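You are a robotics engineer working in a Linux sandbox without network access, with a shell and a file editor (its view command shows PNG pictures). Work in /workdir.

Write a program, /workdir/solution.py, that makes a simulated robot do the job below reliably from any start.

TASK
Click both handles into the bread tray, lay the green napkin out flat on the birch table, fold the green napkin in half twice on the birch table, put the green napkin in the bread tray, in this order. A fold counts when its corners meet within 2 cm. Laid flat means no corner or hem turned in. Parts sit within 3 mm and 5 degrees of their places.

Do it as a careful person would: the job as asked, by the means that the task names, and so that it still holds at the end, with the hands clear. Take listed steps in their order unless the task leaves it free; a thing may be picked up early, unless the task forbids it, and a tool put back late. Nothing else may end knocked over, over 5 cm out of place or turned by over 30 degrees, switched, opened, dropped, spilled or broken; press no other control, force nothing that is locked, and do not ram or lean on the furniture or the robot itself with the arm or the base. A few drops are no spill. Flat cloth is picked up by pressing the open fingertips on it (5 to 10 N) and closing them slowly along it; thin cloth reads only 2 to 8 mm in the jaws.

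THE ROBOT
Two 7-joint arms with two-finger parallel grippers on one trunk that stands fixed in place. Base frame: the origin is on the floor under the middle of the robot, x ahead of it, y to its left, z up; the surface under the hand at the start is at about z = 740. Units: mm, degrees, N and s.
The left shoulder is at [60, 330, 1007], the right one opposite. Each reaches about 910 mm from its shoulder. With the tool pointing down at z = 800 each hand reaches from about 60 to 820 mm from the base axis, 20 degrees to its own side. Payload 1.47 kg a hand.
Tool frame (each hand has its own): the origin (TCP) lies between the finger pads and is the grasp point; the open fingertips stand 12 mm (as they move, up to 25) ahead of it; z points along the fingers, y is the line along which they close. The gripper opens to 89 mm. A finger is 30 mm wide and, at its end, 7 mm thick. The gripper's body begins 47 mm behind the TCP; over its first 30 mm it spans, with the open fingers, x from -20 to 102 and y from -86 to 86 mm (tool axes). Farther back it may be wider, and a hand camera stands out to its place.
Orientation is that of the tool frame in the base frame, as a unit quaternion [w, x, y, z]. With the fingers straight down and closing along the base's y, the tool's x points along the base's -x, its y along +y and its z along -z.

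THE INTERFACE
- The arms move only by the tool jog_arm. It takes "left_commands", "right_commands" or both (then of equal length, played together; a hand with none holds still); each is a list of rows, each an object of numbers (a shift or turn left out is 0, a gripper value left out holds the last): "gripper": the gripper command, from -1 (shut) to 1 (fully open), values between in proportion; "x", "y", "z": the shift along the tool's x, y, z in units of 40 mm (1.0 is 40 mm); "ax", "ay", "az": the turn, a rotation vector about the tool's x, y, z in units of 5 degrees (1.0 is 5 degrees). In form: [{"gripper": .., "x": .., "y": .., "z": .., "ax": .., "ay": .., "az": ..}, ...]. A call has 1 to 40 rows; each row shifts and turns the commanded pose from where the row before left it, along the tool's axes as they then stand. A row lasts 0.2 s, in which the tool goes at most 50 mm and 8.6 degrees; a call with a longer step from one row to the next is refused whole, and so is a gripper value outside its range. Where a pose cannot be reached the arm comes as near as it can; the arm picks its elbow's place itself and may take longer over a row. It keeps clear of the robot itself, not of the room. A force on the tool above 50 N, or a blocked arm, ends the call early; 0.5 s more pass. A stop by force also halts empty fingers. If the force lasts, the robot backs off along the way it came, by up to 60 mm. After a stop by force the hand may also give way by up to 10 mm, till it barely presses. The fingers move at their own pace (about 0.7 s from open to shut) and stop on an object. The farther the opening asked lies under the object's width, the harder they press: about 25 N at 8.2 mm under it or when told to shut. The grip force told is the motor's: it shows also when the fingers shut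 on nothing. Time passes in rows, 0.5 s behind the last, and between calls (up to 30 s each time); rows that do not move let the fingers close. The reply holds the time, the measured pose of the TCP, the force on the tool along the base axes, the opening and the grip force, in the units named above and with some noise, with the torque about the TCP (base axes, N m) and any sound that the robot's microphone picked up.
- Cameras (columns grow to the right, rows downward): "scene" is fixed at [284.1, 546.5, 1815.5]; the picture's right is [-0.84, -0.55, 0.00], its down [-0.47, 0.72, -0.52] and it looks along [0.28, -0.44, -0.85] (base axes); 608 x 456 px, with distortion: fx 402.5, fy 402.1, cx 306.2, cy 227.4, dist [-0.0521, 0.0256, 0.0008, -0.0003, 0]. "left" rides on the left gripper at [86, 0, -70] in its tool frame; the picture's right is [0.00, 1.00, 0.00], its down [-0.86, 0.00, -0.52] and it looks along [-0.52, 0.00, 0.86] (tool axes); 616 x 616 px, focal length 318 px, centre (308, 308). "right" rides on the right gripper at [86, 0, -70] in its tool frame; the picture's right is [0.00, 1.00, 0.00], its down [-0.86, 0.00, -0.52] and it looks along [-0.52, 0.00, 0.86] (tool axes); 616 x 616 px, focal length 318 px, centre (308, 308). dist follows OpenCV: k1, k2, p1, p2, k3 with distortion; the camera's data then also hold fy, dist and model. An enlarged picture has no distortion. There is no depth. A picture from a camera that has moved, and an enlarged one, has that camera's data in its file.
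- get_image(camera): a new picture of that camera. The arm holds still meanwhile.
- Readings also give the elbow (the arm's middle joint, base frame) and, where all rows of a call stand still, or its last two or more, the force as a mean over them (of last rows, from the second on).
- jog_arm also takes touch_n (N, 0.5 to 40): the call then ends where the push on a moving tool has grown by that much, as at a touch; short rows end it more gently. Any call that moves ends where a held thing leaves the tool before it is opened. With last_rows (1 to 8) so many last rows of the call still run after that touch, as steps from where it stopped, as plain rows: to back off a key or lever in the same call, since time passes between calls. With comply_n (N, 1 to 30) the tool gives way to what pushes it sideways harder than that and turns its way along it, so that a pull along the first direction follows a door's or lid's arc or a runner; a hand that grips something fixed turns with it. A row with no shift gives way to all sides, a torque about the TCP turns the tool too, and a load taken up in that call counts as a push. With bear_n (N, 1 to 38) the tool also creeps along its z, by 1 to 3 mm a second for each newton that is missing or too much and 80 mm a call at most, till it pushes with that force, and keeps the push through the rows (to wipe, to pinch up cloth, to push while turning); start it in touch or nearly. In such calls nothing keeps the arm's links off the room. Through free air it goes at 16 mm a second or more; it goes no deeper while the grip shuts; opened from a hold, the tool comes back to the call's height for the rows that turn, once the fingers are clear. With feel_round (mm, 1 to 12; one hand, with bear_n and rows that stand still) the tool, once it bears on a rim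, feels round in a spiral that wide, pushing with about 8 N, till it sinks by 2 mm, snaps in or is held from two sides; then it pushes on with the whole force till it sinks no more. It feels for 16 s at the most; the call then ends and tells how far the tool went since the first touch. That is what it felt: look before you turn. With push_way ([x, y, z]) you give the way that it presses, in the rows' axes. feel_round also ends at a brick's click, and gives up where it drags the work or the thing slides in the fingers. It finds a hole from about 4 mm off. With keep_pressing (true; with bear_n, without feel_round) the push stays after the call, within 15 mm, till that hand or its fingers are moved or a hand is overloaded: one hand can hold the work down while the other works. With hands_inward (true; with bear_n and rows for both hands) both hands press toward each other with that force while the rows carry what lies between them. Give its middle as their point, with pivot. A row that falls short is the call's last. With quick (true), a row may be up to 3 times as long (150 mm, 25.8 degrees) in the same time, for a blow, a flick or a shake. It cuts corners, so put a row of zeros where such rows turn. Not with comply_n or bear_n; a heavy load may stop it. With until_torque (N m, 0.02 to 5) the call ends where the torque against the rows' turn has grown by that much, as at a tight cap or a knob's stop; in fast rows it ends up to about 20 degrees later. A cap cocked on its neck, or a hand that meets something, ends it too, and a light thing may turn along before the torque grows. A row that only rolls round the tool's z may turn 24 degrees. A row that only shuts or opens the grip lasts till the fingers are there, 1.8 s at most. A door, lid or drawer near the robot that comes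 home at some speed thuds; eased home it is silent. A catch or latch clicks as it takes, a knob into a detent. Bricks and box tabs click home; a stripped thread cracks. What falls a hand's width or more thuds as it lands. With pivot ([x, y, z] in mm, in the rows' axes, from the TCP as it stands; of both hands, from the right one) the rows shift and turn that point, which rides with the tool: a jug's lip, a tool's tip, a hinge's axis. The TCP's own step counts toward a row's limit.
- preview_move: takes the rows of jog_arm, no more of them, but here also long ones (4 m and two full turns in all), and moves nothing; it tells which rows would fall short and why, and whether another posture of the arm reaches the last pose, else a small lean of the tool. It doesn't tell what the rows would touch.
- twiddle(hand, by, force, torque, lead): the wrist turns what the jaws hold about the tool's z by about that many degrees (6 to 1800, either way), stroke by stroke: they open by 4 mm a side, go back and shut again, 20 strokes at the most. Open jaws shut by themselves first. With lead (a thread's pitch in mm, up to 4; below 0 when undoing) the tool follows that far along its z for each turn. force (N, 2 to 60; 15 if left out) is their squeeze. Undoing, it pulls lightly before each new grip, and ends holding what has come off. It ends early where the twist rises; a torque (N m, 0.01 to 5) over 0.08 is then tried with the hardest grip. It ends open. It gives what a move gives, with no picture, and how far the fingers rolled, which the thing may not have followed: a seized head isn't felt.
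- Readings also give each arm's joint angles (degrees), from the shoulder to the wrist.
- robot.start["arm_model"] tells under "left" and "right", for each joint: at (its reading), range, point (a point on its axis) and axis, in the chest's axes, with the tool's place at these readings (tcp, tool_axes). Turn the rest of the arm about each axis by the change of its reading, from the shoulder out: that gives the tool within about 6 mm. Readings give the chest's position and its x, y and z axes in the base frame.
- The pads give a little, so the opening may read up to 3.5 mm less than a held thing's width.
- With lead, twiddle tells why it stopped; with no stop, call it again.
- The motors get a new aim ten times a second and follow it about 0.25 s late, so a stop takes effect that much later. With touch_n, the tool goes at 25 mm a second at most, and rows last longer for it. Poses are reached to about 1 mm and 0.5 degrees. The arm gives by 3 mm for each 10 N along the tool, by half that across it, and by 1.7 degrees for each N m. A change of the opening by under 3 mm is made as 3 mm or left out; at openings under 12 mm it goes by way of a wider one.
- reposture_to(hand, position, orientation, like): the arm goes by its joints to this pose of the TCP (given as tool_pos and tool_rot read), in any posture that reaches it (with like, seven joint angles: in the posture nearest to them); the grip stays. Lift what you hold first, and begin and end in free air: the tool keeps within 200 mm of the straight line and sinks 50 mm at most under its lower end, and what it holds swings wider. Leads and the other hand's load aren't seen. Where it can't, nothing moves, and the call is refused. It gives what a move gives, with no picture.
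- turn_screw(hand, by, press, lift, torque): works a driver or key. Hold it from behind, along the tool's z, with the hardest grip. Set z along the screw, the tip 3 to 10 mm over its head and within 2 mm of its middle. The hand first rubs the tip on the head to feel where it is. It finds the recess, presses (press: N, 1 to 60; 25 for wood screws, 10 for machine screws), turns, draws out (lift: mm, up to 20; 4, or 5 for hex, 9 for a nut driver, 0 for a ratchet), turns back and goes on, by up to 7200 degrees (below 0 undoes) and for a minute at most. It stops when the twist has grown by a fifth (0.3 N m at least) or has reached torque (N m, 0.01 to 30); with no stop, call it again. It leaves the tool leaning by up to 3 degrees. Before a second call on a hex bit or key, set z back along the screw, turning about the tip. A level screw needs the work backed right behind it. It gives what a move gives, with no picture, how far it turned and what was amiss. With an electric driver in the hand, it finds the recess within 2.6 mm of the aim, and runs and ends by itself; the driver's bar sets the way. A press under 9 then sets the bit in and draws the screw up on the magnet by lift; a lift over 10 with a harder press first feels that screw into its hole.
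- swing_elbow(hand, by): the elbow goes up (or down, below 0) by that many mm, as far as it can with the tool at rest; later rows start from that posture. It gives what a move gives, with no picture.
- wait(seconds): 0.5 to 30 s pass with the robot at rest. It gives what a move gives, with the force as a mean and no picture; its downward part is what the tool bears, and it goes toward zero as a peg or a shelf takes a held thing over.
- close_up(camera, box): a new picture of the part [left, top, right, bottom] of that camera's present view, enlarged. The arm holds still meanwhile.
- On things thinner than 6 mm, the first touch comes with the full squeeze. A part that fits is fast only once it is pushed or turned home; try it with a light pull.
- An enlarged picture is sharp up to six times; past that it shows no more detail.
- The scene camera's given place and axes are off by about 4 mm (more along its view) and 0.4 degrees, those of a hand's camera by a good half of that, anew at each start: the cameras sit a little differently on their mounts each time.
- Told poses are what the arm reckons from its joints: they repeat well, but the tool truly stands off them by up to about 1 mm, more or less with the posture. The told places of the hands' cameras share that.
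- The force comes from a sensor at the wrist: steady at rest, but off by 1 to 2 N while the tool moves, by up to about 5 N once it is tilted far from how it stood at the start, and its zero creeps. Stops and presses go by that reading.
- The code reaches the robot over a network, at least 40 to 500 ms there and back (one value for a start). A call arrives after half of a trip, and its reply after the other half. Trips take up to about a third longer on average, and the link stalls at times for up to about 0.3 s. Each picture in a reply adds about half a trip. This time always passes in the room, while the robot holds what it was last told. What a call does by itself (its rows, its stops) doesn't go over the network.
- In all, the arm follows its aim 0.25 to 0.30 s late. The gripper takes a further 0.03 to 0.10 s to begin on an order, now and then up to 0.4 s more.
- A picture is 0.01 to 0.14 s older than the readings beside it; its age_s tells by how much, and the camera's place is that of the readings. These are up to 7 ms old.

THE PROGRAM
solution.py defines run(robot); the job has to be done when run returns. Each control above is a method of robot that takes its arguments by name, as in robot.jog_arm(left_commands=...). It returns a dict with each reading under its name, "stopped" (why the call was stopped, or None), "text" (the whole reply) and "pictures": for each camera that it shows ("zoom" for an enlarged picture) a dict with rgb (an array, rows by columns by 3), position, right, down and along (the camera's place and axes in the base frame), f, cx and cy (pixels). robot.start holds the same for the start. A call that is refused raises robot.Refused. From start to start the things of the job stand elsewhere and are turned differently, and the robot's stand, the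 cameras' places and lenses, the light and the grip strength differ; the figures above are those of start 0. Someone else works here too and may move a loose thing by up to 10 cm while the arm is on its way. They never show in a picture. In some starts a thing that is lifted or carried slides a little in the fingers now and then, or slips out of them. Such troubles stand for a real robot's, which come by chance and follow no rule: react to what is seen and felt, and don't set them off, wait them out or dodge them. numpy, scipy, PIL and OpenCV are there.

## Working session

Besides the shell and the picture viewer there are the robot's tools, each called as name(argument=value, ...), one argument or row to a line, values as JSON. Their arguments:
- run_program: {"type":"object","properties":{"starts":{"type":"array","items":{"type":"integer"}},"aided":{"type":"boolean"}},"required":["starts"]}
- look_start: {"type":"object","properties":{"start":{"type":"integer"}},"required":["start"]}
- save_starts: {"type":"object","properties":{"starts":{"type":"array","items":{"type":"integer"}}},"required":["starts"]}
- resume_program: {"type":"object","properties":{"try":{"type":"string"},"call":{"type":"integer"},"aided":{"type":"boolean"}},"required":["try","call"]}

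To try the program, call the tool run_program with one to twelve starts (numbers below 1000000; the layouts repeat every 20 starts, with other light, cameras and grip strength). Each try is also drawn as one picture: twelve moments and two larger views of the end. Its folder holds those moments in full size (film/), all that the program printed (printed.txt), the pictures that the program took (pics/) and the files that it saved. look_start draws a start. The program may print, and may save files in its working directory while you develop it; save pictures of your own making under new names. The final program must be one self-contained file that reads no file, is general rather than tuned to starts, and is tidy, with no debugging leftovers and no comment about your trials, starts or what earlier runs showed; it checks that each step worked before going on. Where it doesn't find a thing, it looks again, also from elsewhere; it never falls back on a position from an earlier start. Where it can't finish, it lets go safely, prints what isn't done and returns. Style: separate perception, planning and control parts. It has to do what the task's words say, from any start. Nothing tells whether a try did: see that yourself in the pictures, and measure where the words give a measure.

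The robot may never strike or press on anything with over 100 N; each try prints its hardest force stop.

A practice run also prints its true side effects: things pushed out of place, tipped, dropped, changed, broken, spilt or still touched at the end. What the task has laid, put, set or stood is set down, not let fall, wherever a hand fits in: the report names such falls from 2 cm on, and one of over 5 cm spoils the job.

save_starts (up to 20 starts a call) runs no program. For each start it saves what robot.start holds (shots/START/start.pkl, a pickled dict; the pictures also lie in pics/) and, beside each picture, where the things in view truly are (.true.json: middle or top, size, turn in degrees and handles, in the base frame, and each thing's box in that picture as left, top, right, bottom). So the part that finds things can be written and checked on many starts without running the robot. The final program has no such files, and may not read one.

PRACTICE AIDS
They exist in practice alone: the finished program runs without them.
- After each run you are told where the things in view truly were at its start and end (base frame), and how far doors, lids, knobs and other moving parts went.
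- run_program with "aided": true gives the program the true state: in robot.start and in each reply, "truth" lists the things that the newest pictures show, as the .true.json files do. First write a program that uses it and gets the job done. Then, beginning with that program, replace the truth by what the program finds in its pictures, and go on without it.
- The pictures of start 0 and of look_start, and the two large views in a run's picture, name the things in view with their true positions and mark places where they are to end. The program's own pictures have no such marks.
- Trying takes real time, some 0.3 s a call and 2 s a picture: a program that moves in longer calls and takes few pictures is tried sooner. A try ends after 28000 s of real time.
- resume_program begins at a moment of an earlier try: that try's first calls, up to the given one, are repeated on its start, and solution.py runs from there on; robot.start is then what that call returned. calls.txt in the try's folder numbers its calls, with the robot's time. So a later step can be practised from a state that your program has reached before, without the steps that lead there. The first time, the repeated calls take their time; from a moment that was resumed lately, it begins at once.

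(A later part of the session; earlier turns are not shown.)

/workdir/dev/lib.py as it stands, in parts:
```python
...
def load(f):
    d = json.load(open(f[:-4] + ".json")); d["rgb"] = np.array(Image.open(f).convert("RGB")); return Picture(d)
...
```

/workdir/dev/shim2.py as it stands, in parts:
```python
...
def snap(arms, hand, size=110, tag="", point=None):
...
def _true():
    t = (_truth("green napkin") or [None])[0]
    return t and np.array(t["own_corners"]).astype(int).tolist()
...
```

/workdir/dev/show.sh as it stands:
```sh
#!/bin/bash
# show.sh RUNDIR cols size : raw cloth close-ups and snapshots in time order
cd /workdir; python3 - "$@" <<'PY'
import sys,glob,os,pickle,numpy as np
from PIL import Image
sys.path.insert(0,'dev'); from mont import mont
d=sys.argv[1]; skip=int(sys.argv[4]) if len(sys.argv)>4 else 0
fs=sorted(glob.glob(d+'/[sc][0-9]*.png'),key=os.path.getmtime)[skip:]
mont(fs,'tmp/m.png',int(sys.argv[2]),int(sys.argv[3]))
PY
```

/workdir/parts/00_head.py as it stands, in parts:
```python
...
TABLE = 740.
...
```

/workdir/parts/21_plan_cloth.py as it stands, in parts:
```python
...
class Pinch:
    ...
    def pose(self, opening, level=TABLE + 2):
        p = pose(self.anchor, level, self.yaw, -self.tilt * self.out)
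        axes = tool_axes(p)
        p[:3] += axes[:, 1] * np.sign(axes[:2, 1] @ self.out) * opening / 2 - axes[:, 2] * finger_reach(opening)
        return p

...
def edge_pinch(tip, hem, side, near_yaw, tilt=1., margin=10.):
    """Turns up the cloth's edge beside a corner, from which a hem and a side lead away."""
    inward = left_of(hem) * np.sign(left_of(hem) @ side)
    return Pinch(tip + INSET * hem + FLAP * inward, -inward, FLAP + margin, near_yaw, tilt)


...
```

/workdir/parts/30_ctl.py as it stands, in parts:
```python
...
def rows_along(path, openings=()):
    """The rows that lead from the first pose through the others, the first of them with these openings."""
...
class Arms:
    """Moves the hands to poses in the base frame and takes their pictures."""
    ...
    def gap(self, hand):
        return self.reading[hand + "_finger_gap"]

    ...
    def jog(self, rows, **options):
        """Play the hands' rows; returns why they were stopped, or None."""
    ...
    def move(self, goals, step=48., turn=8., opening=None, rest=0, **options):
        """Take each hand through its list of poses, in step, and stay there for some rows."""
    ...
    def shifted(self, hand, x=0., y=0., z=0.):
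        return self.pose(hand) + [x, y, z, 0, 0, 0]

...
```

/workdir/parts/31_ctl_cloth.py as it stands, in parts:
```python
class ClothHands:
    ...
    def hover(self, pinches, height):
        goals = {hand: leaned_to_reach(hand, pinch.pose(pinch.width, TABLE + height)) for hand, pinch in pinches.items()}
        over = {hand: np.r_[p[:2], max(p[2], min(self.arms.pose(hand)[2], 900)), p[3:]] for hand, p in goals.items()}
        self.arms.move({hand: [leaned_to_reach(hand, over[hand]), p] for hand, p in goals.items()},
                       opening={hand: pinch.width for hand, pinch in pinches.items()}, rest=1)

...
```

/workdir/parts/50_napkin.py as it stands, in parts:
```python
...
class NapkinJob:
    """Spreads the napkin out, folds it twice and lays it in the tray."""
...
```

```bash
cd /workdir && cat parts/20_plan.py parts/21_plan_cloth.py parts/30_ctl.py parts/31_ctl_cloth.py parts/39_job.py
```

```text
# ---------------------------------------------------------------- planning

REACH = 628.            # farthest that the wrist may be from the shoulder


def wrist_distance(hand, p):
    along = tool_axes(p)[:, 2]
    offset = p[:3] - 247. * along - SHOULDER[hand]
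    height = offset @ along
    return math.hypot(height, np.linalg.norm(offset - height * along) - 76.)


def outward(hand, xy):
    return unit(np.asarray(xy[:2], float) - SHOULDER[hand][:2])


def easy_yaw(hand, xy):
    """The yaw in the middle of the wrist's range."""
    return 180. + heading(outward(hand, xy))


def leaned_to_reach(hand, p, way=None):
    """The pose with its fingers tilted outward, or a given way, just enough for the arm to get there."""
    p = p.copy()
    for _ in range(50):
        if wrist_distance(hand, p) <= REACH + 10:
            break
        p[4:6] += outward(hand, p) if way is None else way
    return p


def path_through(poses, step=48., turn=8.):
    """Row by row from the first pose through the others."""
    rows = []
    for a, b in zip(poses[:-1], poses[1:]):
        swing = Rotation.from_matrix(tool_axes(a).T @ tool_axes(b)).magnitude()
        count = max(1, math.ceil(distance(a[:3], b[:3]) / step),
                    math.ceil(max(distance(a[3:], b[3:]), math.degrees(swing)) / turn))
        rows += [a + (b - a) * (i + 1) / count for i in range(count)]
    return rows


def viewing_pose(hand, xy, away, yaw=None, tilt=0.):
    """A pose from which the hand camera sees xy above its fingers, as steeply as it can."""
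    yaw = easy_yaw(hand, xy) if yaw is None else yaw
    side = -direction(yaw)
    while True:
        p = pose(xy, TABLE, yaw, side * (15. + tilt))
        ray = lean_matrix(side * tilt) @ [0., 0., -1.]
        p[:3] -= away * ray + tool_axes(p) @ CAMERA_IN_TOOL
        if wrist_distance(hand, p) < REACH - 8 or tilt > 45:
            return p
        tilt += 3.


def bar_grip(handle, near_yaw, depth=2.):
    """The pose that grips the middle of a handle's bar from its back."""
    options = [pose_of(handle.bar + depth * handle.axes[:, 2], handle.axes * [side, side, 1], near_yaw)
               for side in (1, -1)]
    return min(options, key=lambda p: abs(p[3] - near_yaw))


def backed_off(p, by):
    """The pose drawn back along its fingers."""
    return np.r_[p[:3] - by * tool_axes(p)[:, 2], p[3:]]


def seating_pose(tcp, axes, handle, middle, across, near_yaw):
    """The tool's pose at which the held handle stands on its collars over a pair of holes."""
    goal = seated_handle(middle, middle[2], heading(across))
    if goal.axes[:, 0] @ handle.axes[:, 0] < 0:
        goal.axes = goal.axes * [-1, -1, 1]
    turn = goal.axes @ handle.axes.T
    return pose_of(goal.bar + turn @ (tcp - handle.bar), turn @ axes, near_yaw)


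def lying_grips(handle):
    """Places on a lying handle for the fingertips, each with the line along which they close."""
    legs = [(handle.points([side * PEG_SPACING / 2, 0, 24]), handle.axes[:2, 0]) for side in (1, -1)]
    return [(handle.bar, handle.axes[:2, 2])] + legs


WORK = np.array([460., 80.])    # where the middle of the flat napkin belongs
FLAP = 28.                      # how much of an edge is turned up between the pads
INSET = 13.                     # from a side hem to the middle of the fingers


def finger_reach(opening):
    """How far the fingertips stand ahead of the TCP."""
    return float(np.interp(opening, [5, 20, 40, 60, 75, 89], [24.1, 24.7, 23.6, 20.6, 16.6, 11.8]))


@dataclass
class Pinch:
    """One fingertip stays on the cloth at the anchor while the other slides up to it."""
    anchor: np.ndarray
    out: np.ndarray         # from the anchor toward the sliding finger
    width: float
    near_yaw: float
    tilt: float = 0.        # brings the sliding finger down beside a stack of layers

    @property
    def yaw(self):
        return nearest_turn(heading(self.out) + 90, self.near_yaw, 180)

    def pose(self, opening, level=TABLE + 2):
        p = pose(self.anchor, level, self.yaw, -self.tilt * self.out)
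        axes = tool_axes(p)
        p[:3] += axes[:, 1] * np.sign(axes[:2, 1] @ self.out) * opening / 2 - axes[:, 2] * finger_reach(opening)
        return p

    def suits(self, hand):
        p = self.pose(self.width)
        return wrist_distance(hand, p) < REACH + 14 and abs(p[3] - easy_yaw(hand, p)) < 160 and p[0] > 215


def edge_pinch(tip, hem, side, near_yaw, tilt=1., margin=10.):
    """Turns up the cloth's edge beside a corner, from which a hem and a side lead away."""
    inward = left_of(hem) * np.sign(left_of(hem) @ side)
    return Pinch(tip + INSET * hem + FLAP * inward, -inward, FLAP + margin, near_yaw, tilt)


def flap_stroke(foot, way, yaw):
    """Irons an upright flap flat, from behind the place where it stands."""
    return Pinch(foot - 18 * way, way, 50., yaw, -.7)


def corner_stroke(hand, quad, k):
    """Irons a corner outward, from behind whatever lies turned over on it."""
    inward = unit(sum(quad.hems(k)))
    depth = max(55., 2 * quad.gaps[k] + 30)
    return Pinch(quad.corners[k] + depth * inward, -inward, min(85., depth + 3), easy_yaw(hand, quad.corners[k]))


def abreast(middle, z, spacing, yaws, lean=None):
    """Poses of both hands side by side, each leaning as its reach asks."""
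    return {hand: leaned_to_reach(hand, pose(np.add(middle, [0, side * spacing / 2]), z, yaws[hand]), lean)
            for hand, side in zip(HANDS, (1, -1))}


def by_hand(legs):
    return {hand: [leg[hand] for leg in legs] for hand in HANDS}


@dataclass
class Pair:
    """Two corners at the ends of one hem, one for each hand."""
    pinches: dict
    length: float
    turn: float             # brings the hem abreast of the robot
    body: float             # 1 if the cloth then lies beyond the hem, else -1
    score: float


def pair_on(first, second, score):
    """The pair on the hem that runs anticlockwise between two corners, or None if out of reach."""
    hem = second.tip - first.tip
    body = 1. if hem @ direction(65) < 0 else -1.
    ends = [(first.tip, first.ahead, first.back), (second.tip, second.back, second.ahead)]
    ends = dict(zip(HANDS, ends if body > 0 else ends[::-1]))
    turn = nearest_turn(90 - heading(-body * hem), 0)
    pinches = {hand: edge_pinch(*ends[hand], yaw - turn) for hand, yaw in zip(HANDS, (90, 270))}
    if not all(pinch.suits(hand) for hand, pinch in pinches.items()):
        return None
    return Pair(pinches, float(np.linalg.norm(hem)), turn, body, score - abs(turn) / 900)


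def best_pair(cloth):
    """The two neighbouring corners that look most like bare ones, or None."""
    pairs = []
    for first in cloth.corners:
        for second in cloth.corners:
            hem, run = second.tip - first.tip, (second.index - first.index) % len(cloth.outline)
            if (250 < np.linalg.norm(hem) < NAPKIN + 15 and run < NAPKIN + 35
                    and max(angle_between(first.ahead, hem), angle_between(second.back, -hem)) < 35):
                pairs.append(pair_on(first, second, min(first.clean, second.clean)
                                     + .3 * max(first.clean, second.clean) + np.linalg.norm(hem) / 2000))
    return max(filter(None, pairs), key=lambda pair: pair.score, default=None)


def corner_pinch(hand, corner, toward=None):
    """A pinch along the hem that leads toward a place, else along the straighter one; None if out of reach."""
    hems = [(corner.ahead, corner.back), (corner.back, corner.ahead)]
    if toward is None and corner.run_back > corner.run_ahead:
        hems.reverse()
    if toward is not None and (corner.back - corner.ahead) @ (toward - corner.tip) > 0:
        hems.reverse()
    pinch = edge_pinch(corner.tip, *hems[0], easy_yaw(hand, corner.tip))
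    if corner.clean < .2:
        pinch = Pinch(corner.tip + 36 * corner.inward, -corner.inward, 44., pinch.near_yaw, 1.)
    return pinch if pinch.suits(hand) else None


def fold_poses(start, end, share):
    """The hand's pose at a share of its way over a fold: up at 45 degrees, and down again."""
    length = distance(start[:2], end[:2])
    rise = min(share, 1 - share) * length + 8 * math.sin(math.pi * share)
    return np.r_[start[:2] + share * (end[:2] - start[:2]), end[2] + rise, start[3] + share * (end[3] - start[3]), 0, 0]


# ----------------------------------------------------------------- control

def grip_value(opening):
    return float(np.clip(2 * opening / FULL_OPENING - 1, -1, 1))


def rows_along(path, openings=()):
    """The rows that lead from the first pose through the others, the first of them with these openings."""
    rows = []
    for last, p in zip(path[:-1], path[1:]):
        axes = tool_axes(last)
        shift = axes.T @ (p[:3] - last[:3]) / 40
        turn = Rotation.from_matrix(axes.T @ tool_axes(p)).as_rotvec(degrees=True) / 5
        rows.append(dict(zip(("x", "y", "z", "ax", "ay", "az"), map(float, np.r_[shift, turn]))))
    for row, opening in zip(rows, openings):
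        if opening is not None:
            row["gripper"] = grip_value(opening)
    return rows


class Arms:
    """Moves the hands to poses in the base frame and takes their pictures."""

    def __init__(self, robot):
        self.robot = robot
        self.reading = robot.start
        self.clicks = 0
        self.camera_offsets = {hand: [] for hand in HANDS}

    def call(self, name, **arguments):
        reply = getattr(self.robot, name)(**arguments)
        if "time" in reply:
            self.reading = reply
        self.clicks += len(re.findall(r"heard:.*(?:snap|click)", reply["text"]))
        return reply

    def axes(self, hand):
        w, x, y, z = self.reading[hand + "_tool_rot"]
        return Rotation.from_quat([x, y, z, w]).as_matrix()

    def pose(self, hand):
        wrist = self.reading[hand + "_joint angles"][6] * (1 if hand == "left" else -1)
        return pose_of(self.place(hand), self.axes(hand), easy_yaw(hand, self.place(hand)) + wrist)

    def place(self, hand):
        return np.array(self.reading[hand + "_tool_pos"], float)

    def gap(self, hand):
        return self.reading[hand + "_finger_gap"]

    def force(self, hand):
        return np.array(self.reading.get(hand + "_mean force", self.reading[hand + "_ft_force"]))

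    def jog(self, rows, **options):
        """Play the hands' rows; returns why they were stopped, or None."""
        for first in range(0, max(map(len, rows.values())), 40):
            commands = {hand + "_commands": r[first:first + 40] for hand, r in rows.items()}
            stopped = self.call("jog_arm", **commands, **options)["stopped"]
            if stopped:
                return stopped
        return None

    def move(self, goals, step=48., turn=8., opening=None, rest=0, **options):
        """Take each hand through its list of poses, in step, and stay there for some rows."""
        routes = {hand: [self.pose(hand)] + list(np.atleast_2d(g)) for hand, g in goals.items()}
        legs = max(map(len, routes.values())) - 1
        paths = {hand: route[:1] for hand, route in routes.items()}
        for k in range(legs):
            ends = {hand: (r[min(k, len(r) - 1)], r[min(k + 1, len(r) - 1)]) for hand, r in routes.items()}
            count = max(len(path_through(e, step, turn)) for e in ends.values())
            for hand, (a, b) in ends.items():
                paths[hand] += [a + (b - a) * (i + 1) / count for i in range(count)]
        openings = opening if isinstance(opening, dict) else dict.fromkeys(goals, opening)
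        return self.jog({hand: rows_along(path + path[-1:] * rest, [openings.get(hand)])
                         for hand, path in paths.items()}, **options)

    def shifted(self, hand, x=0., y=0., z=0.):
        return self.pose(hand) + [x, y, z, 0, 0, 0]

    def grip(self, hands, openings, **options):
        rows = [{"gripper": grip_value(opening)} for opening in openings]
        return self.jog(dict.fromkeys(hands, rows), **options)

    def wait(self, seconds):
        self.call("wait", seconds=seconds)

    def _trued(self, hand, picture):
        """The picture with its camera's place set right by where the fingers show."""
        picture.position -= np.median(self.camera_offsets[hand]) * self.axes(hand)[:, 1]
        return picture

    def picture(self, hand):
        picture = Picture(self.call("get_image", camera=hand)["pictures"][hand])
        self.camera_offsets[hand].append(finger_offset(picture, self.place(hand), self.axes(hand)))
        return self._trued(hand, picture)

    def close_up(self, hand, pixels, margin=12):
        """An enlarged picture of the square around these pixels."""
        low, high = np.min(pixels, 0), np.max(pixels, 0)
        size = int(np.clip((high - low).max() + 2 * margin, 100, 616))
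        left, top = np.clip((low + high - size) / 2, 0, 616 - size).astype(int).tolist()
        reply = self.call("close_up", camera=hand, box=[left, top, left + size, top + size])
        return self._trued(hand, Picture(reply["pictures"]["zoom"]))


class ClothHands:
    """Pinches cloth up from a surface and lets it go again."""

    def __init__(self, arms):
        self.arms = arms

    def holds(self, hands=HANDS):
        return all(.8 < self.arms.gap(hand) < 14 for hand in hands)

    def hover(self, pinches, height):
        goals = {hand: leaned_to_reach(hand, pinch.pose(pinch.width, TABLE + height)) for hand, pinch in pinches.items()}
        over = {hand: np.r_[p[:2], max(p[2], min(self.arms.pose(hand)[2], 900)), p[3:]] for hand, p in goals.items()}
        self.arms.move({hand: [leaned_to_reach(hand, over[hand]), p] for hand, p in goals.items()},
                       opening={hand: pinch.width for hand, pinch in pinches.items()}, rest=1)

    def _slide(self, pinches, openings, **options):
        rows = {hand: rows_along([pinch.pose(opening) for opening in openings[hand]], openings[hand][1:])
                for hand, pinch in pinches.items()}
        return self.arms.jog({hand: [{}] * (6 if options else 0) + r + [{}] for hand, r in rows.items()}, **options)

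    def pinch(self, pinches):
        """Press the open fingertips down and close them; tells whether each hand has cloth."""
        arms = self.arms
        if any(distance(arms.place(hand), pinch.pose(pinch.width)[:3]) > 90 for hand, pinch in pinches.items()):
            self.hover(pinches, 50)
        goals = {hand: pinch.pose(pinch.width, TABLE + 5) for hand, pinch in pinches.items()}
        arms.move({hand: [p + [0, 0, 20, 0, 0, 0], p] for hand, p in goals.items()}, step=16, rest=1)
        if any(distance(arms.place(hand)[:2], p[:2]) > 6 for hand, p in goals.items()):
            return False
        self._slide(pinches, {hand: np.linspace(pinch.width, 0, 7) for hand, pinch in pinches.items()}, bear_n=10)
        arms.move({hand: arms.shifted(hand, z=8) for hand in pinches}, opening=0, rest=2)
        return self.holds(pinches)

    def let_go(self, hands=HANDS, opening=36):
        self.arms.grip(hands, [opening / 3, opening])
        self.rise(hands)

    def rise(self, hands=HANDS, by=90):
        self.arms.move({hand: leaned_to_reach(hand, self.arms.shifted(hand, z=by)) for hand in hands})

    def iron(self, strokes, level=TABLE + 2):
        """Press the shut fingertips down, and slide one of them outward."""
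        arms = self.arms
        if any(distance(arms.place(hand), stroke.pose(3, level)[:3]) > 130 for hand, stroke in strokes.items()):
            self.hover(strokes, 60)
        arms.move({hand: [stroke.pose(3, level + up) for up in (38, 22, 5)] for hand, stroke in strokes.items()},
                  step=14, opening=3)
        arms.jog({hand: [{}] * 7 for hand in strokes}, bear_n=5)
        self._slide(strokes, dict.fromkeys(strokes, [3., 9.]))
        self._slide(strokes, {hand: np.linspace(9, stroke.width, 10) for hand, stroke in strokes.items()}, bear_n=6)
        self.rise(strokes)

    def lay_flaps(self, way):
        """Let go of upright flaps on the table, and stroke them flat in this direction."""
        arms = self.arms
        feet = {hand: Pinch(arms.place(hand)[:2], way, 30., arms.pose(hand)[3]) for hand in HANDS}
        self._slide(feet, dict.fromkeys(HANDS, [3., 12., 21., 30.]))
        arms.move({hand: foot.pose(30, TABLE + 43) for hand, foot in feet.items()}, step=20)
        self.iron({hand: flap_stroke(foot.anchor, way, foot.yaw) for hand, foot in feet.items()})


# ----------------------------------------------------------------- the job

PARK = {"right": pose([380, -330], 1020, 190), "left": pose([380, 380], 1020, 170)}
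```

```bash
cd /workdir && cat parts/50_napkin.py dev/n1.py dev/shim.py dev/shim2.py dev/mk.sh
```

```text
ROUNDS = 8
NAPKIN_VIEWS = [(520., 270.), (460., 60.), (650., 380.), (380., 400.), (680., 60.), (480., -150.)]
FOLDS = [({"right": (0, 3), "left": (1, 2)}, 1.), ({"right": (0, 1), "left": (3, 2)}, 3.)]


class NapkinJob:
    """Spreads the napkin out, folds it twice and lays it in the tray."""

    def __init__(self, arms):
        self.arms = arms
        self.hands = ClothHands(arms)
        self.last_seen = np.array(NAPKIN_VIEWS[0])

    def view(self, hand, xy, away, others=None):
        """The cloth as one hand's camera sees it from over a place, or None."""
        self.arms.move({hand: viewing_pose(hand, xy, away), **(others or {})}, opening={hand: FULL_OPENING})
        mask = cloth_mask(self.arms.picture(hand))
        if mask is None:
            return None
        picture = self.arms.close_up(hand, np.argwhere(mask)[:, ::-1])
        mask = cloth_mask(picture)
        return None if mask is None else Cloth(picture, mask)

    def survey(self, away=540.):
        """The whole napkin as it lies on the table."""
        for xy in [self.last_seen, *NAPKIN_VIEWS]:
            for _ in range(3):
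                cloth = self.view("left", xy, away, {"right": PARK["right"]})
                if cloth is None or cloth.area < 4000:
                    break
                if distance(cloth.middle, xy) < 60:
                    self.last_seen = cloth.middle
                    return cloth
                xy = cloth.middle
        raise Trouble("the napkin is nowhere to be seen")

    def flatten(self):
        """Work the napkin till it lies flat and square in its place."""
        ironed = False
        for _ in range(ROUNDS):
            cloth = self.survey()
            quad, pair = Quad(cloth), best_pair(cloth)
            flawed = [k for k in range(4) if quad.gaps[k] > 5 or quad.creases[k] > .03]
            if self.is_in_place(quad) and not flawed:
                return quad
            if self.is_in_place(quad) and not ironed:
                self.iron_corners(quad, flawed)
                ironed = True
            elif pair and cloth.area > .55 * NAPKIN ** 2:
                self.relay(pair, ironed)
                ironed = False
            else:
                self.shake_out(cloth)
        raise Trouble("the napkin does not come to lie flat")

    def is_in_place(self, quad):
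        skew = nearest_turn(heading(quad.corners[1] - quad.corners[0]), 0)
        return (np.abs(quad.sides - NAPKIN - 2).max() < 11 and max(quad.waves) < 12
                and abs(skew) < 8 and distance(quad.middle, WORK) < 25)

    def iron_corners(self, quad, flawed):
        for row in ({"right": 0, "left": 3}, {"right": 1, "left": 2}):
            strokes = {hand: corner_stroke(hand, quad, k) for hand, k in row.items() if k in flawed}
            if strokes:
                self.hands.iron(strokes)

    def relay(self, pair, flip):
        """Lift the napkin by two neighbouring corners and lay it down anew, on either face."""
        if not self.hands.pinch(pair.pinches):
            return self.hands.let_go()
        body = -pair.body if flip else pair.body
        self.hang(pair.turn, NAPKIN - 2 * INSET)
        self.lay(body)
        self.hands.lay_flaps(np.array([-body, 0.]))

    def spacing(self):
        return distance(self.arms.place("left")[:2], self.arms.place("right")[:2])

    def hang(self, turn, widest):
        """Hold the napkin up between the hands, and pull it taut."""
        arms = self.arms
        yaws = {hand: nearest_turn(90, np.clip(arms.pose(hand)[3] + turn, 1, 359), 180) for hand in HANDS}
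        clear = {hand: leaned_to_reach(hand, arms.shifted(hand, z=70)) for hand in HANDS}
        spacing = min(self.spacing(), widest) - 6
        arms.move(by_hand([clear, abreast(WORK, 1145, spacing, yaws)]), step=40, rest=1)
        if arms.move(abreast(WORK, 1145, widest, yaws), step=5, touch_n=2.):
            arms.move(abreast(WORK, 1145, self.spacing() - 6, yaws))

    def lay(self, body, drop=NAPKIN - FLAP):
        """Lay the hanging napkin down, beyond the hands (body 1) or before them (-1)."""
        arms, spacing = self.arms, self.spacing()
        yaws = {hand: nearest_turn(90, arms.pose(hand)[3], 180) for hand in HANDS}
        start, end, top = WORK[0] + body * 230, WORK[0] - body * (NAPKIN / 2 - FLAP), TABLE + FINGERTIP + drop + 24

        def at(*stops):
            return by_hand([abreast([x, WORK[1]], z, spacing, yaws) for x, z in stops])

        arms.move(at((start, top)), step=30, rest=3)
        arms.move(at((start - body * 35, top - 45), (end + body * 70, 800), (end, 771)), step=30)
        self.last_seen = WORK

    def shake_out(self, cloth):
        """Get two neighbouring corners of the crumpled napkin into the hands, and spread it by them."""
        hands = self.hands
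        corners = sorted(cloth.corners, key=lambda corner: -corner.clean - distance(corner.tip, cloth.middle) / 500)
        hand, pinch = next(((hand, pinch) for hand in HANDS for corner in corners
                            if (pinch := corner_pinch(hand, corner))), (None, None))
        if pinch is None:
            raise Trouble("the napkin lies out of reach")
        if not hands.pinch({hand: pinch}):
            return hands.let_go([hand])
        if hand == "right":
            return self.set_down(hand, np.array([WORK[0], 200.]))
        self.trail()
        if not self.take_tip():
            return self.set_down("left", np.array([430., 330.]))
        self.hang(0., 480.)
        self.lay(1., min(NAPKIN, NAPKIN ** 2 / (self.spacing() + 40)) - 10)
        hands.let_go(["left"])
        if hands.holds(["right"]) and self.take_neighbour():
            self.hang(0., NAPKIN)
            self.lay(-1.)
        hands.let_go()

    def trail(self):
        """Let the napkin hang from the left hand, and draw its lowest corner out along the table."""
        arms = self.arms
        yaw = np.clip(arms.pose("left")[3], 90, 270)
        stops = ((60, 1250), (-125, 1250), (270, 1020), (370, 900), (400, 880))
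        legs = [leaned_to_reach("left", p) for p in [arms.shifted("left", z=80), *(pose([430, y], z, yaw) for y, z in stops)]]
        arms.move({"left": legs[:3]}, rest=3)
        arms.move({"left": legs[3:]}, step=30)

    def take_tip(self):
        """The right hand takes the corner that trails farthest behind the left one."""
        held = self.arms.place("left")[:2]
        for _ in range(3):
            wedge = self.view("right", [430, 110], 480) if self.hands.holds(["left"]) else None
            tips = [(corner.clean + distance(corner.tip, held) / 60, corner_pinch("right", corner, held))
                    for corner in (wedge.corners if wedge else []) if held[1] - corner.tip[1] > 160]
            _, pinch = max((tip for tip in tips if tip[1]), key=lambda tip: tip[0], default=(0, None))
            if pinch is None:
                break
            if self.hands.pinch({"right": pinch}):
                return True
            self.hands.let_go(["right"])
        self.arms.move({"right": PARK["right"]})
        return False

    def take_neighbour(self):
        """The left hand takes a corner that is one hem away from the right hand."""
        held = self.arms.place("right")[:2]
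        for _ in range(3):
            cloth = self.view("left", WORK + [20, 40], 520)
            tips = [(corner.clean + (corner.tip[0] - held[0]) / 150, corner_pinch("left", corner, held))
                    for corner in (cloth.corners if cloth else []) if 240 < distance(corner.tip, held) < NAPKIN + 10]
            _, pinch = max((tip for tip in tips if tip[1]), key=lambda tip: tip[0], default=(0, None))
            if pinch is None:
                break
            if self.hands.pinch({"left": pinch}):
                return True
            self.hands.let_go(["left"])
        return False

    def set_down(self, hand, xy):
        yaw = self.arms.pose(hand)[3]
        self.arms.move({hand: [leaned_to_reach(hand, p) for p in (self.arms.shifted(hand, z=150), pose(xy, 920, yaw), pose(xy, 780, yaw))]})
        self.hands.let_go([hand])
        self.last_seen = xy

    def take_edge(self, quad, corners, tilt):
        """Pinch up one edge of the flat or folded napkin at its two corners; gives the pinches, or None."""
        hems = {hand: (unit(quad.corners[corners[other][0]] - quad.corners[corners[hand][0]]),
                       unit(quad.corners[corners[hand][1]] - quad.corners[corners[hand][0]]))
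                for hand, other in (HANDS, HANDS[::-1])}
        tips = {hand: quad.corners[corners[hand][0]] for hand in HANDS}
        yaws = {hand: nearest_turn(heading(hems[hand][0]), easy_yaw(hand, tips[hand])) for hand in HANDS}
        for extra_tilt in (0., -1., 1.):
            self.hands.hover({hand: edge_pinch(tips[hand], *hems[hand], yaws[hand]) for hand in HANDS}, 45)
            tips = {hand: corner_near(self.arms.picture(hand), tips[hand], *hems[hand]) for hand in HANDS}
            if any(tip is None for tip in tips.values()):
                self.hands.rise()
                return None
            pinches = {hand: edge_pinch(tips[hand], *hems[hand], yaws[hand], tilt + extra_tilt, 7.) for hand in HANDS}
            if self.hands.pinch(pinches):
                return pinches
            self.hands.lay_flaps(-hems["left"][1])
        return None

    def fold(self, quad, corners, tilt):
        """Carry one edge over to the opposite one."""
        arms = self.arms
        pinches = self.take_edge(quad, corners, tilt)
        if pinches is None:
            return False
        starts = {hand: arms.pose(hand) for hand in HANDS}
        targets = {hand: quad.corners[corners[hand][1]] for hand in HANDS}

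        def ends():
            hem = unit(targets["right"] - targets["left"])
            way = left_of(hem) * np.sign(left_of(hem) @ (targets["left"] - quad.middle))
            left = targets["left"] + INSET * hem - FLAP * way
            places = {"left": left, "right": left + hem * (distance(starts["left"][:2], starts["right"][:2]) - 1)}
            yaws = {hand: nearest_turn(heading(hem), starts[hand][3], 180) for hand in HANDS}
            return {hand: pose(places[hand], TABLE + FINGERTIP + 7, yaws[hand]) for hand in HANDS}, hem, way

        goals, hem, way = ends()

        def carry_to(*shares):
            arms.move({hand: [fold_poses(starts[hand], goals[hand], share) for share in shares] for hand in HANDS},
                      step=28, rest=1)

        carry_to(.1, .2)
        if any(cloth_left(arms.picture(hand), pinch.anchor, pinch.out, direction(pinch.yaw))
               for hand, pinch in pinches.items()):
            carry_to(.1, 0.)
            self.hands.lay_flaps(-way)
            return False
        carry_to(.47, .53, .86)
        for hand, side in zip(HANDS, (1, -1)):
            seen = corner_near(arms.picture(hand), targets[hand], side * hem, -way)
            targets[hand] = targets[hand] if seen is None else seen
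        goals, hem, way = ends()
        arms.move(goals, step=12, rest=1)
        self.hands.lay_flaps(way)
        self.last_seen = (quad.middle + (targets["left"] + targets["right"]) / 2) / 2
        return True

    def carry(self, quad, tray):
        """Hang the folded napkin up by its last fold and lay it in the tray."""
        arms = self.arms
        if self.take_edge(quad, FOLDS[1][0], 2.) is None:
            return
        places = [arms.place(hand)[:2] for hand in HANDS]
        middle, spacing, yaws = np.mean(places, 0), distance(*places) - 1, {"left": 270, "right": 90}

        def at(origin, *stops):
            return by_hand([abreast(origin + [x, 0], z, spacing, yaws, [0, -1]) for x, z in stops])

        arms.move(at(middle, (60, 835), (115, 920), (60, 1005)), step=25)
        goal = tray.middle + [0, 5]
        arms.move(at(np.array([goal[0], tray.middle[1] + 250]), (40, 1005)), step=32)
        arms.move(at(goal, (70, 1005), (105, 965)), step=28, rest=3)
        arms.move(at(goal, (105, 935), (70, 900), (-25, 812), (-60, 783)), step=20, rest=1)
        feet = [arms.place(hand)[:2] for hand in HANDS]
        arms.grip(HANDS, [12, 24])
        arms.move(at(goal, (-60, 900)), step=25)
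        arms.move({"left": PARK["left"]})
        for foot in feet:
            self.hands.iron({"right": flap_stroke(foot, np.array([-1., 0.]), 90.)}, TRAY_FLOOR + 5)


def run(robot):
    arms = Arms(robot); job = NapkinJob(arms); hj = HandleJob(arms)
    hj.overview(TRAY_VIEWS[0])
    quad = job.flatten()
    print("! flat t=%d" % arms.reading["time"])
    for k, away in ((0, 480), (1, 380)):
        for extra in (0, .6, -.6):
            ok = job.fold(quad, FOLDS[k][0], FOLDS[k][1] + extra)
            quad = Quad(job.survey(away if ok else away + 70))
            print("! fold", k + 1, ok, "t=%d" % arms.reading["time"])
            if ok: break
    job.carry(quad, hj.tray)
    arms.move({"left": PARK["left"]})
    job.view("right", hj.tray.middle, 380)


# ---- development shim
import sys, time, pickle, traceback
class _Dbg:
    n = 0
    truth = None
    arms = None
def _truth(name):
    return [t for t in (_Dbg.truth or []) if t["name"] == name]
_call = Arms.call
def _logged(self, name, **a):
    _Dbg.arms = self
    _Dbg.calls = getattr(_Dbg, "calls", 0) + 1
    r = _call(self, name, **a)
    if r.get("truth") is not None: _Dbg.truth = r["truth"]
    if name not in ("get_image", "close_up", "preview_move"):
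        extra = [l for l in r["text"].split("\n") if not l.startswith(("left_", "right_", "chest", "time", "left joints", "right joints"))]
        hs = [h for h in HANDS if h + "_commands" in a or a.get("hand") == h] or HANDS
        print("    #%d t=%.1f %s %s" % (_Dbg.calls, r["time"], name, {k: v for k, v in a.items() if "commands" not in k} or ""),
              *["| %s %s F%s M%s g%.1f/%.0f" % (h[0], np.round(self.pose(h), 1).tolist(), np.round(self.force(h), 1).tolist(), r[h + "_moment"], self.gap(h), r[h + "_gripper_force"]) for h in hs], *extra)
    return r
Arms.call = _logged
def draw_cloth(c, name, truth=None, marks=()):
    S = .8; half = 250
    g = np.arange(-half, half, S); m = c.middle
    X, Y = np.meshgrid(m[0] - g, m[1] - g, indexing="ij")
    uv = c.picture.pixels(np.dstack([X, Y, np.full_like(X, c.level)])).astype(np.float32)
    im = cv2.remap((255 * (c.picture.rgb / 255.) ** .7).astype(np.uint8), uv[..., 0], uv[..., 1], cv2.INTER_CUBIC)
    px = lambda q: (int((m[1] - q[1] + half) / S), int((m[0] - q[0] + half) / S))
    for k in c.corners:
        cv2.circle(im, px(k.tip), 3, (0, 0, 255), -1)
        cv2.putText(im, "%.2f" % k.clean, px(k.tip - 22 * k.inward + [-4, 20]), 0, .55, (0, 0, 200), 2)
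    if truth:
        for k, q in enumerate(truth["own_corners"]):
            u = px(c.picture.on_level(c.picture.pixels(q), c.level))
            cv2.circle(im, u, 9, (255, 0, 0), 2)
        cv2.putText(im, "open %.2f" % truth["lies_open"], (5, im.shape[0] - 10), 0, .7, (255, 0, 0), 2)
    cv2.putText(im, "%.2f (%d,%d)" % (c.area / NAPKIN ** 2, *m), (250, im.shape[0] - 10), 0, .7, (0, 0, 255), 2)
    for q in marks: cv2.drawMarker(im, px(q), (255, 255, 0), 0, 14, 2)
    cv2.imwrite(name, im[..., ::-1])
_pinit = Picture.__init__
def _pkeep(self, data):
    _pinit(self, data); self.data = data
Picture.__init__ = _pkeep
def note_cloth(c, tag=""):
    _Dbg.n += 1
    t = (_truth("green napkin") or [None])[0]
    name = "c%02d" % _Dbg.n
    pickle.dump((c.picture.data, t, c.level), open(name + ".pkl", "wb"))
    draw_cloth(c, name + ".png", t)
    print(name, tag, "area %.2f" % (c.area / NAPKIN ** 2), "true", t and np.array(t["own_corners"]).astype(int).tolist(), t and t["lies_open"])
_run = run
def run(robot):
    out = sys.stdout
    sys.stdout = open("log.txt", "w", buffering=1)
    _Dbg.truth = robot.start.get("truth")
    t0 = time.time()
    try:
        _run(robot)
    except Exception:
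        print(traceback.format_exc()); print(traceback.format_exc().strip().split("\n")[-1][-60:], file=out)
    finally:
        sys.stdout.close(); sys.stdout = out
        print("real %d s;" % (time.time() - t0), *[l for l in open("log.txt").read().split("\n") if l.startswith("!")])
_snaps = [0]
def snap(arms, hand, size=110, tag="", point=None):
    R = arms.axes(hand); pos = arms.place(hand) + R @ CAMERA_IN_TOOL
    point = arms.place(hand) + 20 * R[:, 2] if point is None else point
    loc = np.array([R[:, 1], R @ [-.856, 0, -.517], R @ [-.517, 0, .856]]) @ (point - pos)
    u = 308 + 318 * loc[:2] / loc[2]; s = int(np.clip(318 * size / loc[2], 40, 616))
    l, t = np.clip(u - s / 2, 0, 616 - s).astype(int).tolist()
    im = arms.call("close_up", camera=hand, box=[l, t, l + s, t + s])["pictures"]["zoom"]["rgb"]
    _snaps[0] += 1
    im = (255 * (np.asarray(im) / 255.) ** .7).astype(np.uint8)
    cv2.imwrite("s%02d_%s_%s.png" % (_snaps[0], hand[0], tag), im[::-1, ::-1, ::-1])
def _wrap(cls, name, before=None, after=None):
    f = getattr(cls, name)
    def g(self, *a, **k):
        if before: before(self, *a, **k)
        r = f(self, *a, **k)
        if after: after(self, r, *a, **k)
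        return r
    setattr(cls, name, g)
def _true():
    t = (_truth("green napkin") or [None])[0]
    return t and np.array(t["own_corners"]).astype(int).tolist()
def _viewed(job, c, *a, **k):
    if c is None: return
    note_cloth(c, a[0])
    q = Quad(c); print("q  t=%d" % job.arms.reading["time"], q.corners.round().astype(int).tolist(), "sides", q.sides.round(), "gaps", q.gaps.round(), "waves", np.round(q.waves), "cr", (q.creases * 1000).round())
_wrap(NapkinJob, "view", after=_viewed)
for _n in ("relay", "hang", "lay", "shake_out", "iron_corners", "fold", "carry"):
    _wrap(NapkinJob, _n, before=lambda self, *a, _n=_n, **k: print("> " + _n, *[round(x, 1) for x in a if isinstance(x, (int, float))], *[x for x in a if isinstance(x, list)], *["pair %.2f %d %d %d" % (x.score, x.length, x.turn, x.body) for x in a if isinstance(x, Pair)]))
_wrap(ClothHands, "pinch", after=lambda self, r, P, *a: print("> pinched", r, {h[0]: (p.anchor.round().tolist(), round(heading(p.out)), self.arms.gap(h)) for h, p in P.items()}))
_corner_near = corner_near
def corner_near(picture, tip, *a):
    r = _corner_near(picture, tip, *a); print("> corner", tip.round(1), "->", None if r is None else r.round(1), "true", _true()); return r
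_cloth_left = cloth_left
def cloth_left(*a):
    r = _cloth_left(*a); print("> left behind", r, _true()); return r
SNAPS = False
def _both(tag):
    return lambda self, *a, **k: [snap(self.arms, h, 110, tag) for h in HANDS] if SNAPS else None
_wrap(ClothHands, "lay_flaps", before=_both("down"), after=_both("laid"))
#!/bin/bash
# mk.sh FILES... : parts + files + shims (+ $EXTRA)
cd /workdir; cat parts/[0-5]*.py "$@" dev/shim.py dev/shim2.py $EXTRA > solution.py; python3 -c "import ast;ast.parse(open('solution.py').read());import solution"; date
```

```bash
cd /workdir && ls dev | tr '\n' ' ' && ls -d runs/* tries/* 2>/dev/null | tail -5; ls; cat dev/e20.py; cat dev/pics.py; cat dev/last.sh; cat dev/snaps.py
```

```text
base.py brief.py brief.sh common.py e1.py e10.py e11.py e12.py e13.py e14.py e15.py e16.py e17.py e18.py e19.py e2.py e20.py e3.py e4.py e5.py e6.py e7.py e8.py e9.py folds.py grips.py h1.py h2.py last.sh lib.py mk.sh mock.py mock2.py mont.py n1.py pics.py sheet.py shim.py shim2.py show.sh snaps.py t1.py t2.py t3.py t4.py t5.py t6.py t_col.py runs/031_start2
runs/031_start3
runs/031_start7
runs/031_start8
runs/031_start9
dev
parts
pics
runs
shots
solution.py
start0
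tmp
def run(robot):
    arms = Arms(robot); job = NapkinJob(arms); H = job.hands
    tips = {"left": np.array([296.4, 251.6]), "right": np.array([298.1, 76.4])}
    hems = {"left": (np.array([0, -1.]), np.array([1., 0])), "right": (np.array([0, 1.]), np.array([1., 0]))}
    P = lambda t: {h: edge_pinch(tips[h], *hems[h], h, t) for h in HANDS}
    H.hover(P(0), 45)
    for t in (0, 1.5, 2.3, 3, 3.7, 4.5, 6):
        p = P(t)
        arms.move({h: p[h].pose(35, TABLE + 6) for h in HANDS}, step=16, rest=3)
        M0 = {h: np.array(arms.reading[h + "_moment"]) for h in HANDS}; F0 = {h: arms.force(h) for h in HANDS}
        arms.jog({h: [{}] * 8 for h in HANDS}, bear_n=7)
        print("! tilt", t, *["%s z%.1f lean%.1f F%s M%s" % (h[0], arms.pose(h)[2], arms.pose(h)[4], (arms.force(h) - F0[h]).round(1), (np.array(arms.reading[h + "_moment"]) - M0[h]).round(3)) for h in HANDS])
        arms.move({h: arms.shifted(h, z=6) for h in HANDS})
    print(arms.reading["text"])
    H.rise()
    arms.move({"right": PARK["right"]})
    foot = np.array([640., 222.]); way = np.array([0, 1.])
    s = Pinch(foot - 18 * way, way, 3., 180.)
    H.hover({"left": s}, 40)
    snap(arms, "left", 110, "before")
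    arms.move({"left": s.pose(3, TABLE + 8)}, step=16)
    arms.jog({"left": [{}] * 7}, bear_n=5)
    H._slide({"left": s}, {"left": [3., 9.]})
    H._slide({"left": s}, {"left": np.linspace(9, 50, 8)}, bear_n=6)
    H.rise(["left"], 40)
    snap(arms, "left", 110, "after")
    job.last_seen = np.array([475., 165.])
    job.survey(480)
# pics.py RUN cols size start:k,k,k ... (or start:all)
import sys,glob; sys.path.insert(0,'/workdir/dev'); from mont import mont
run,cols,size=sys.argv[1],int(sys.argv[2]),int(sys.argv[3]); fs=[]
for a in sys.argv[4:]:
    s,l=a.split(':'); d=f'/workdir/runs/{run}_start{s}'
    fs+=sorted(glob.glob(d+'/c[0-9][0-9].png')) if l=='all' else [f'{d}/c{int(k):02d}.png' if k.isdigit() else glob.glob(f'{d}/{k}*.png')[0] for k in l.split(',')]
mont(fs,'/workdir/tmp/m.png',cols,size)
#!/bin/bash
# last.sh cols size [pattern]: montage and log of the newest run
cd /workdir; d=$(ls -d runs/* | tail -1); dev/show.sh $d $1 $2; grep -E "${3:-bear|^c|Error}" $d/log.txt | cut -c1-200; date
SNAPS = True
```

```bash
cd /workdir && ls runs | tail -25 | tr '\n' ' '; cat dev/show.sh dev/mont.py; grep -E "^(c|q|>|!)" runs/027_start4/log.txt | tail -22 | cut -c1-220; sed -n 70,78p runs/027_start4/calls.txt; python3 - <<'E'
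import pickle,glob
d=sorted(glob.glob('runs/031_start11/c*.pkl'))[-2]
print(pickle.load(open(d,'rb'))[1])
E
```

```text
029_start7 029_start8 029_start9 030_start0 030_start1 030_start10 030_start11 030_start12 030_start2 030_start3 030_start5 030_start6 030_start7 030_start8 030_start9 031_start0 031_start1 031_start10 031_start11 031_start12 031_start2 031_start3 031_start7 031_start8 031_start9 #!/bin/bash
# show.sh RUNDIR cols size : raw cloth close-ups and snapshots in time order
cd /workdir; python3 - "$@" <<'PY'
import sys,glob,os,pickle,numpy as np
from PIL import Image
sys.path.insert(0,'dev'); from mont import mont
d=sys.argv[1]; skip=int(sys.argv[4]) if len(sys.argv)>4 else 0
fs=sorted(glob.glob(d+'/[sc][0-9]*.png'),key=os.path.getmtime)[skip:]
mont(fs,'tmp/m.png',int(sys.argv[2]),int(sys.argv[3]))
PY
import sys,glob
from PIL import Image, ImageDraw
def mont(files,out,cols=3,size=500):
    rows=(len(files)+cols-1)//cols
    ims=[Image.open(f).convert('RGB') for f in files]
    H=max(int(im.height*size/im.width) for im in ims)
    W=Image.new('RGB',(cols*size,rows*H))
    for i,(f,im) in enumerate(zip(files,ims)):
        im=im.resize((size,int(im.height*size/im.width)),Image.LANCZOS)
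        ImageDraw.Draw(im).text((3,3),f.split('/')[-2][:14]+' '+f.split('/')[-1][:-4],fill=(255,255,0),font_size=14,stroke_width=1,stroke_fill=(0,0,0))
        W.paste(im,((i%cols)*size,(i//cols)*H))
    W.save(out)
if __name__=='__main__':
    mont(sys.argv[3:],'tmp/m.png',int(sys.argv[1]),int(sys.argv[2]))
> corner [293.8 -90.8] -> [295.3 -89.9] true [[643, -100, 741], [295, -89, 746], [296, 250, 741], [622, 222, 741]]
> pinched True {'l': ([631.0, -74.0], -92, 2.0), 'r': ([309.0, -62.0], -91, 2.0)}
> corner [654.4 250.4] -> [652.  249.4] true [[651, 180, 790], [319, 181, 814], [297, 249, 741], [623, 221, 741]]
> corner [301.1 249.6] -> [300.1 248.1] true [[651, 180, 790], [319, 181, 814], [297, 249, 741], [623, 221, 741]]
c02 left area 0.51 true [[651, 237, 755], [310, 248, 742], [298, 252, 742], [624, 224, 741]] 0.51
q  t=139 [[300, 74], [655, 77], [654, 253], [300, 250]] sides [355. 175. 353. 176.] gaps [ 3.  2. 13.  0.] waves [1. 2. 2. 2.]
> fold 2.3
> take_edge 2.3
> corner [300.4 250.1] -> [296.4 251.6] true [[651, 237, 755], [310, 248, 742], [298, 252, 742], [624, 224, 741]]
> corner [300.1  73.9] -> [298.1  76.4] true [[651, 237, 755], [310, 248, 742], [298, 252, 742], [624, 224, 741]]
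> pinched True {'l': ([324.0, 239.0], -180, 1.7), 'r': ([326.0, 90.0], -179, 6.1)}
> corner [653.7 252.5] -> [647.8 245.5] true [[648, 239, 753], [585, 246, 801], [505, 104, 750], [621, 222, 741]]
> corner [654.9  77.2] -> [650.9  75.7] true [[648, 239, 753], [584, 246, 801], [505, 104, 750], [621, 222, 741]]
c03 left area 0.26 true [[649, 247, 746], [647, 242, 746], [516, 109, 748], [622, 224, 741]] 0.26
q  t=177 [[484, 62], [661, 75], [650, 256], [473, 244]] sides [177. 182. 177. 182.] gaps [4. 6. 8. 4.] waves [1. 1. 6. 1.]
> carry
> take_edge 2.0
> corner [473.2 243.9] -> [475.1 245.5] true [[649, 247, 746], [647, 242, 746], [516, 109, 748], [622, 224, 741]]
> corner [484.2  62. ] -> [483.3  68. ] true [[649, 247, 746], [647, 242, 746], [516, 109, 748], [622, 224, 741]]
> pinched True {'l': ([504.0, 234.0], -176, 4.9), 'r': ([510.0, 83.0], -176, 2.3)}
c04 right area 0.27 true [[478, -359, 753], [488, -373, 750], [488, -367, 750], [424, -384, 749]] 0.25
q  t=225 [[306, -527], [479, -543], [491, -355], [292, -353]] sides [174. 189. 198. 175.] gaps [ 4.  4. 12.  5.] waves [1. 2. 1. 5.]
70 133.7 s close_up
71 139.2 s jog_arm
72 139.5 s get_image
73 140.0 s close_up
74 144.7 s jog_arm
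75 145.1 s get_image
76 145.5 s get_image
77 148.2 s jog_arm
78 151.6 s jog_arm
{'name': 'green napkin', 'centre': [561.0, 175.0, 743.0], 'corners': [[465.0, 251.0, 752.0], [481.0, 73.0, 751.0], [653.0, 93.0, 741.0], [635.0, 268.0, 744.0]], 'top_z': 760.0, 'own_corners': [[639.0, 265.0, 745.0], [636.0, 264.0, 745.0], [635.0, 268.0, 744.0], [632.0, 264.0, 750.0]], 'lies_open': 0.26}
```

```bash
cd /workdir && cat > dev/e21.py <<'E'
def run(robot):
    arms = Arms(robot); job = NapkinJob(arms); H = job.hands
    tip = np.array([296.4, 251.6]); hems = (np.array([0, -1.]), np.array([1., 0]))
    p = edge_pinch(tip, *hems, 270., 2.3, 7.)
    H.hover({"left": p}, 45)
    arms.move({"left": [p.pose(35, TABLE + 25), p.pose(35, TABLE + 5)]}, step=16, rest=1)
    M0 = np.array(arms.reading["left_moment"])
    arms.jog({"left": [{}] * 6}, bear_n=7, keep_pressing=True)
    pt = np.r_[tip + [12, 0], 748]
    snap(arms, "left", 70, "35", pt)
    ops = np.linspace(35, 0, 7)
    for a, b in zip(ops[:-1], ops[1:]):
        arms.jog({"left": rows_along([p.pose(a), p.pose(b)], [b]) + [{}]}, bear_n=7, keep_pressing=True)
        snap(arms, "left", 70, "%d" % b, pt)
    arms.move({"left": arms.shifted("left", z=15)}, opening=0, rest=2)
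    snap(arms, "left", 70, "up", pt)
    print("!", _true(), arms.gap("left"))
E
dev/mk.sh dev/e21.py
```

```text
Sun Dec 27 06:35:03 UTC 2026
```

resume_program(
  try="027_start4",
  call=73,
  aided=true,
)

```text
start 4: the program ran to its end; ended at 163 s after 18 calls; force stops 0; side effects: bread napkin is still touched; picture: runs/032_start4/film.png
truly, at the start (base frame, mm): bread tray middle [387.0, -450.0, 756.0], turned -91.0 degrees; brass handle middle [566.0, -495.0, 779.0], turned -180.0 degrees; brass handle middle [566.0, -375.0, 779.0], turned -180.0 degrees; green napkin middle [505.0, 253.0, 759.0], its own corners [[422.0, 191.0, 741.0], [448.0, 275.0, 740.0], [449.0, 277.0, 776.0], [655.0, 212.0, 741.0]], 26% lying open; birch table top [596.0, -380.0, 740.0], turned -90.0 degrees; bread tray top [387.0, -450.0, 748.0], turned -91.0 degrees; handle block middle [566.0, -435.0, 753.0], turned -90.0 degrees
truly, at the end (base frame, mm): bread tray middle [387.0, -450.0, 756.0], turned -91.0 degrees; brass handle middle [566.0, -495.0, 779.0], turned -180.0 degrees; brass handle middle [566.0, -375.0, 779.0], turned -180.0 degrees; green napkin middle [478.0, 166.0, 742.0], its own corners [[651.0, 237.0, 755.0], [324.0, 246.0, 764.0], [308.0, 252.0, 741.0], [623.0, 224.0, 741.0]], 50% lying open; birch table top [596.0, -380.0, 740.0], turned -90.0 degrees; bread tray top [387.0, -450.0, 748.0], turned -91.0 degrees; handle block middle [566.0, -435.0, 753.0], turned -90.0 degrees
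real 95 s; ! [[651, 237, 755], [324, 246, 764], [308, 252, 741], [623, 224, 741]] 1.7
```

```bash
cd /workdir && dev/last.sh 4 400
```

```text
    #3 t=149.3 jog_arm {'bear_n': 7, 'keep_pressing': True} | l [306.8, 238.8, 765.8, 269.8, 2.6, -0.2] F[-1.3, 0.7, 5.8] M[0.08, 0.01, -0.01] g35.1/0
    #5 t=150.9 jog_arm {'bear_n': 7, 'keep_pressing': True} | l [309.5, 238.4, 766.1, 269.7, 2.3, 0.2] F[-2.3, 1.2, 7.4] M[-0.06, -0.01, -0.03] g29.6/1
    #7 t=153.2 jog_arm {'bear_n': 7, 'keep_pressing': True} | l [312.7, 237.8, 766.7, 269.8, 2.5, 0.1] F[-2.0, -0.1, 6.9] M[0.0, -0.12, 0.0] g20.0/1
    #9 t=154.8 jog_arm {'bear_n': 7, 'keep_pressing': True} | l [315.9, 238.0, 766.6, 269.8, 2.8, -0.0] F[-1.9, 0.0, 7.4] M[-0.03, -0.12, -0.01] g17.7/2
    #11 t=157.0 jog_arm {'bear_n': 7, 'keep_pressing': True} | l [318.4, 238.2, 766.8, 270.0, 2.5, -0.2] F[-0.4, 0.0, 3.6] M[-0.03, -0.01, 0.0] g10.4/2
    #13 t=158.8 jog_arm {'bear_n': 7, 'keep_pressing': True} | l [321.2, 238.1, 767.1, 270.0, 2.5, -0.1] F[-1.4, 0.1, 6.1] M[-0.01, -0.03, 0.0] g8.1/10
    #15 t=160.5 jog_arm {'bear_n': 7, 'keep_pressing': True} | l [323.6, 238.0, 766.9, 270.0, 2.5, -0.1] F[-1.9, 0.3, 6.9] M[0.01, -0.02, 0.01] g8.1/10
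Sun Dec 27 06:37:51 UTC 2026
```

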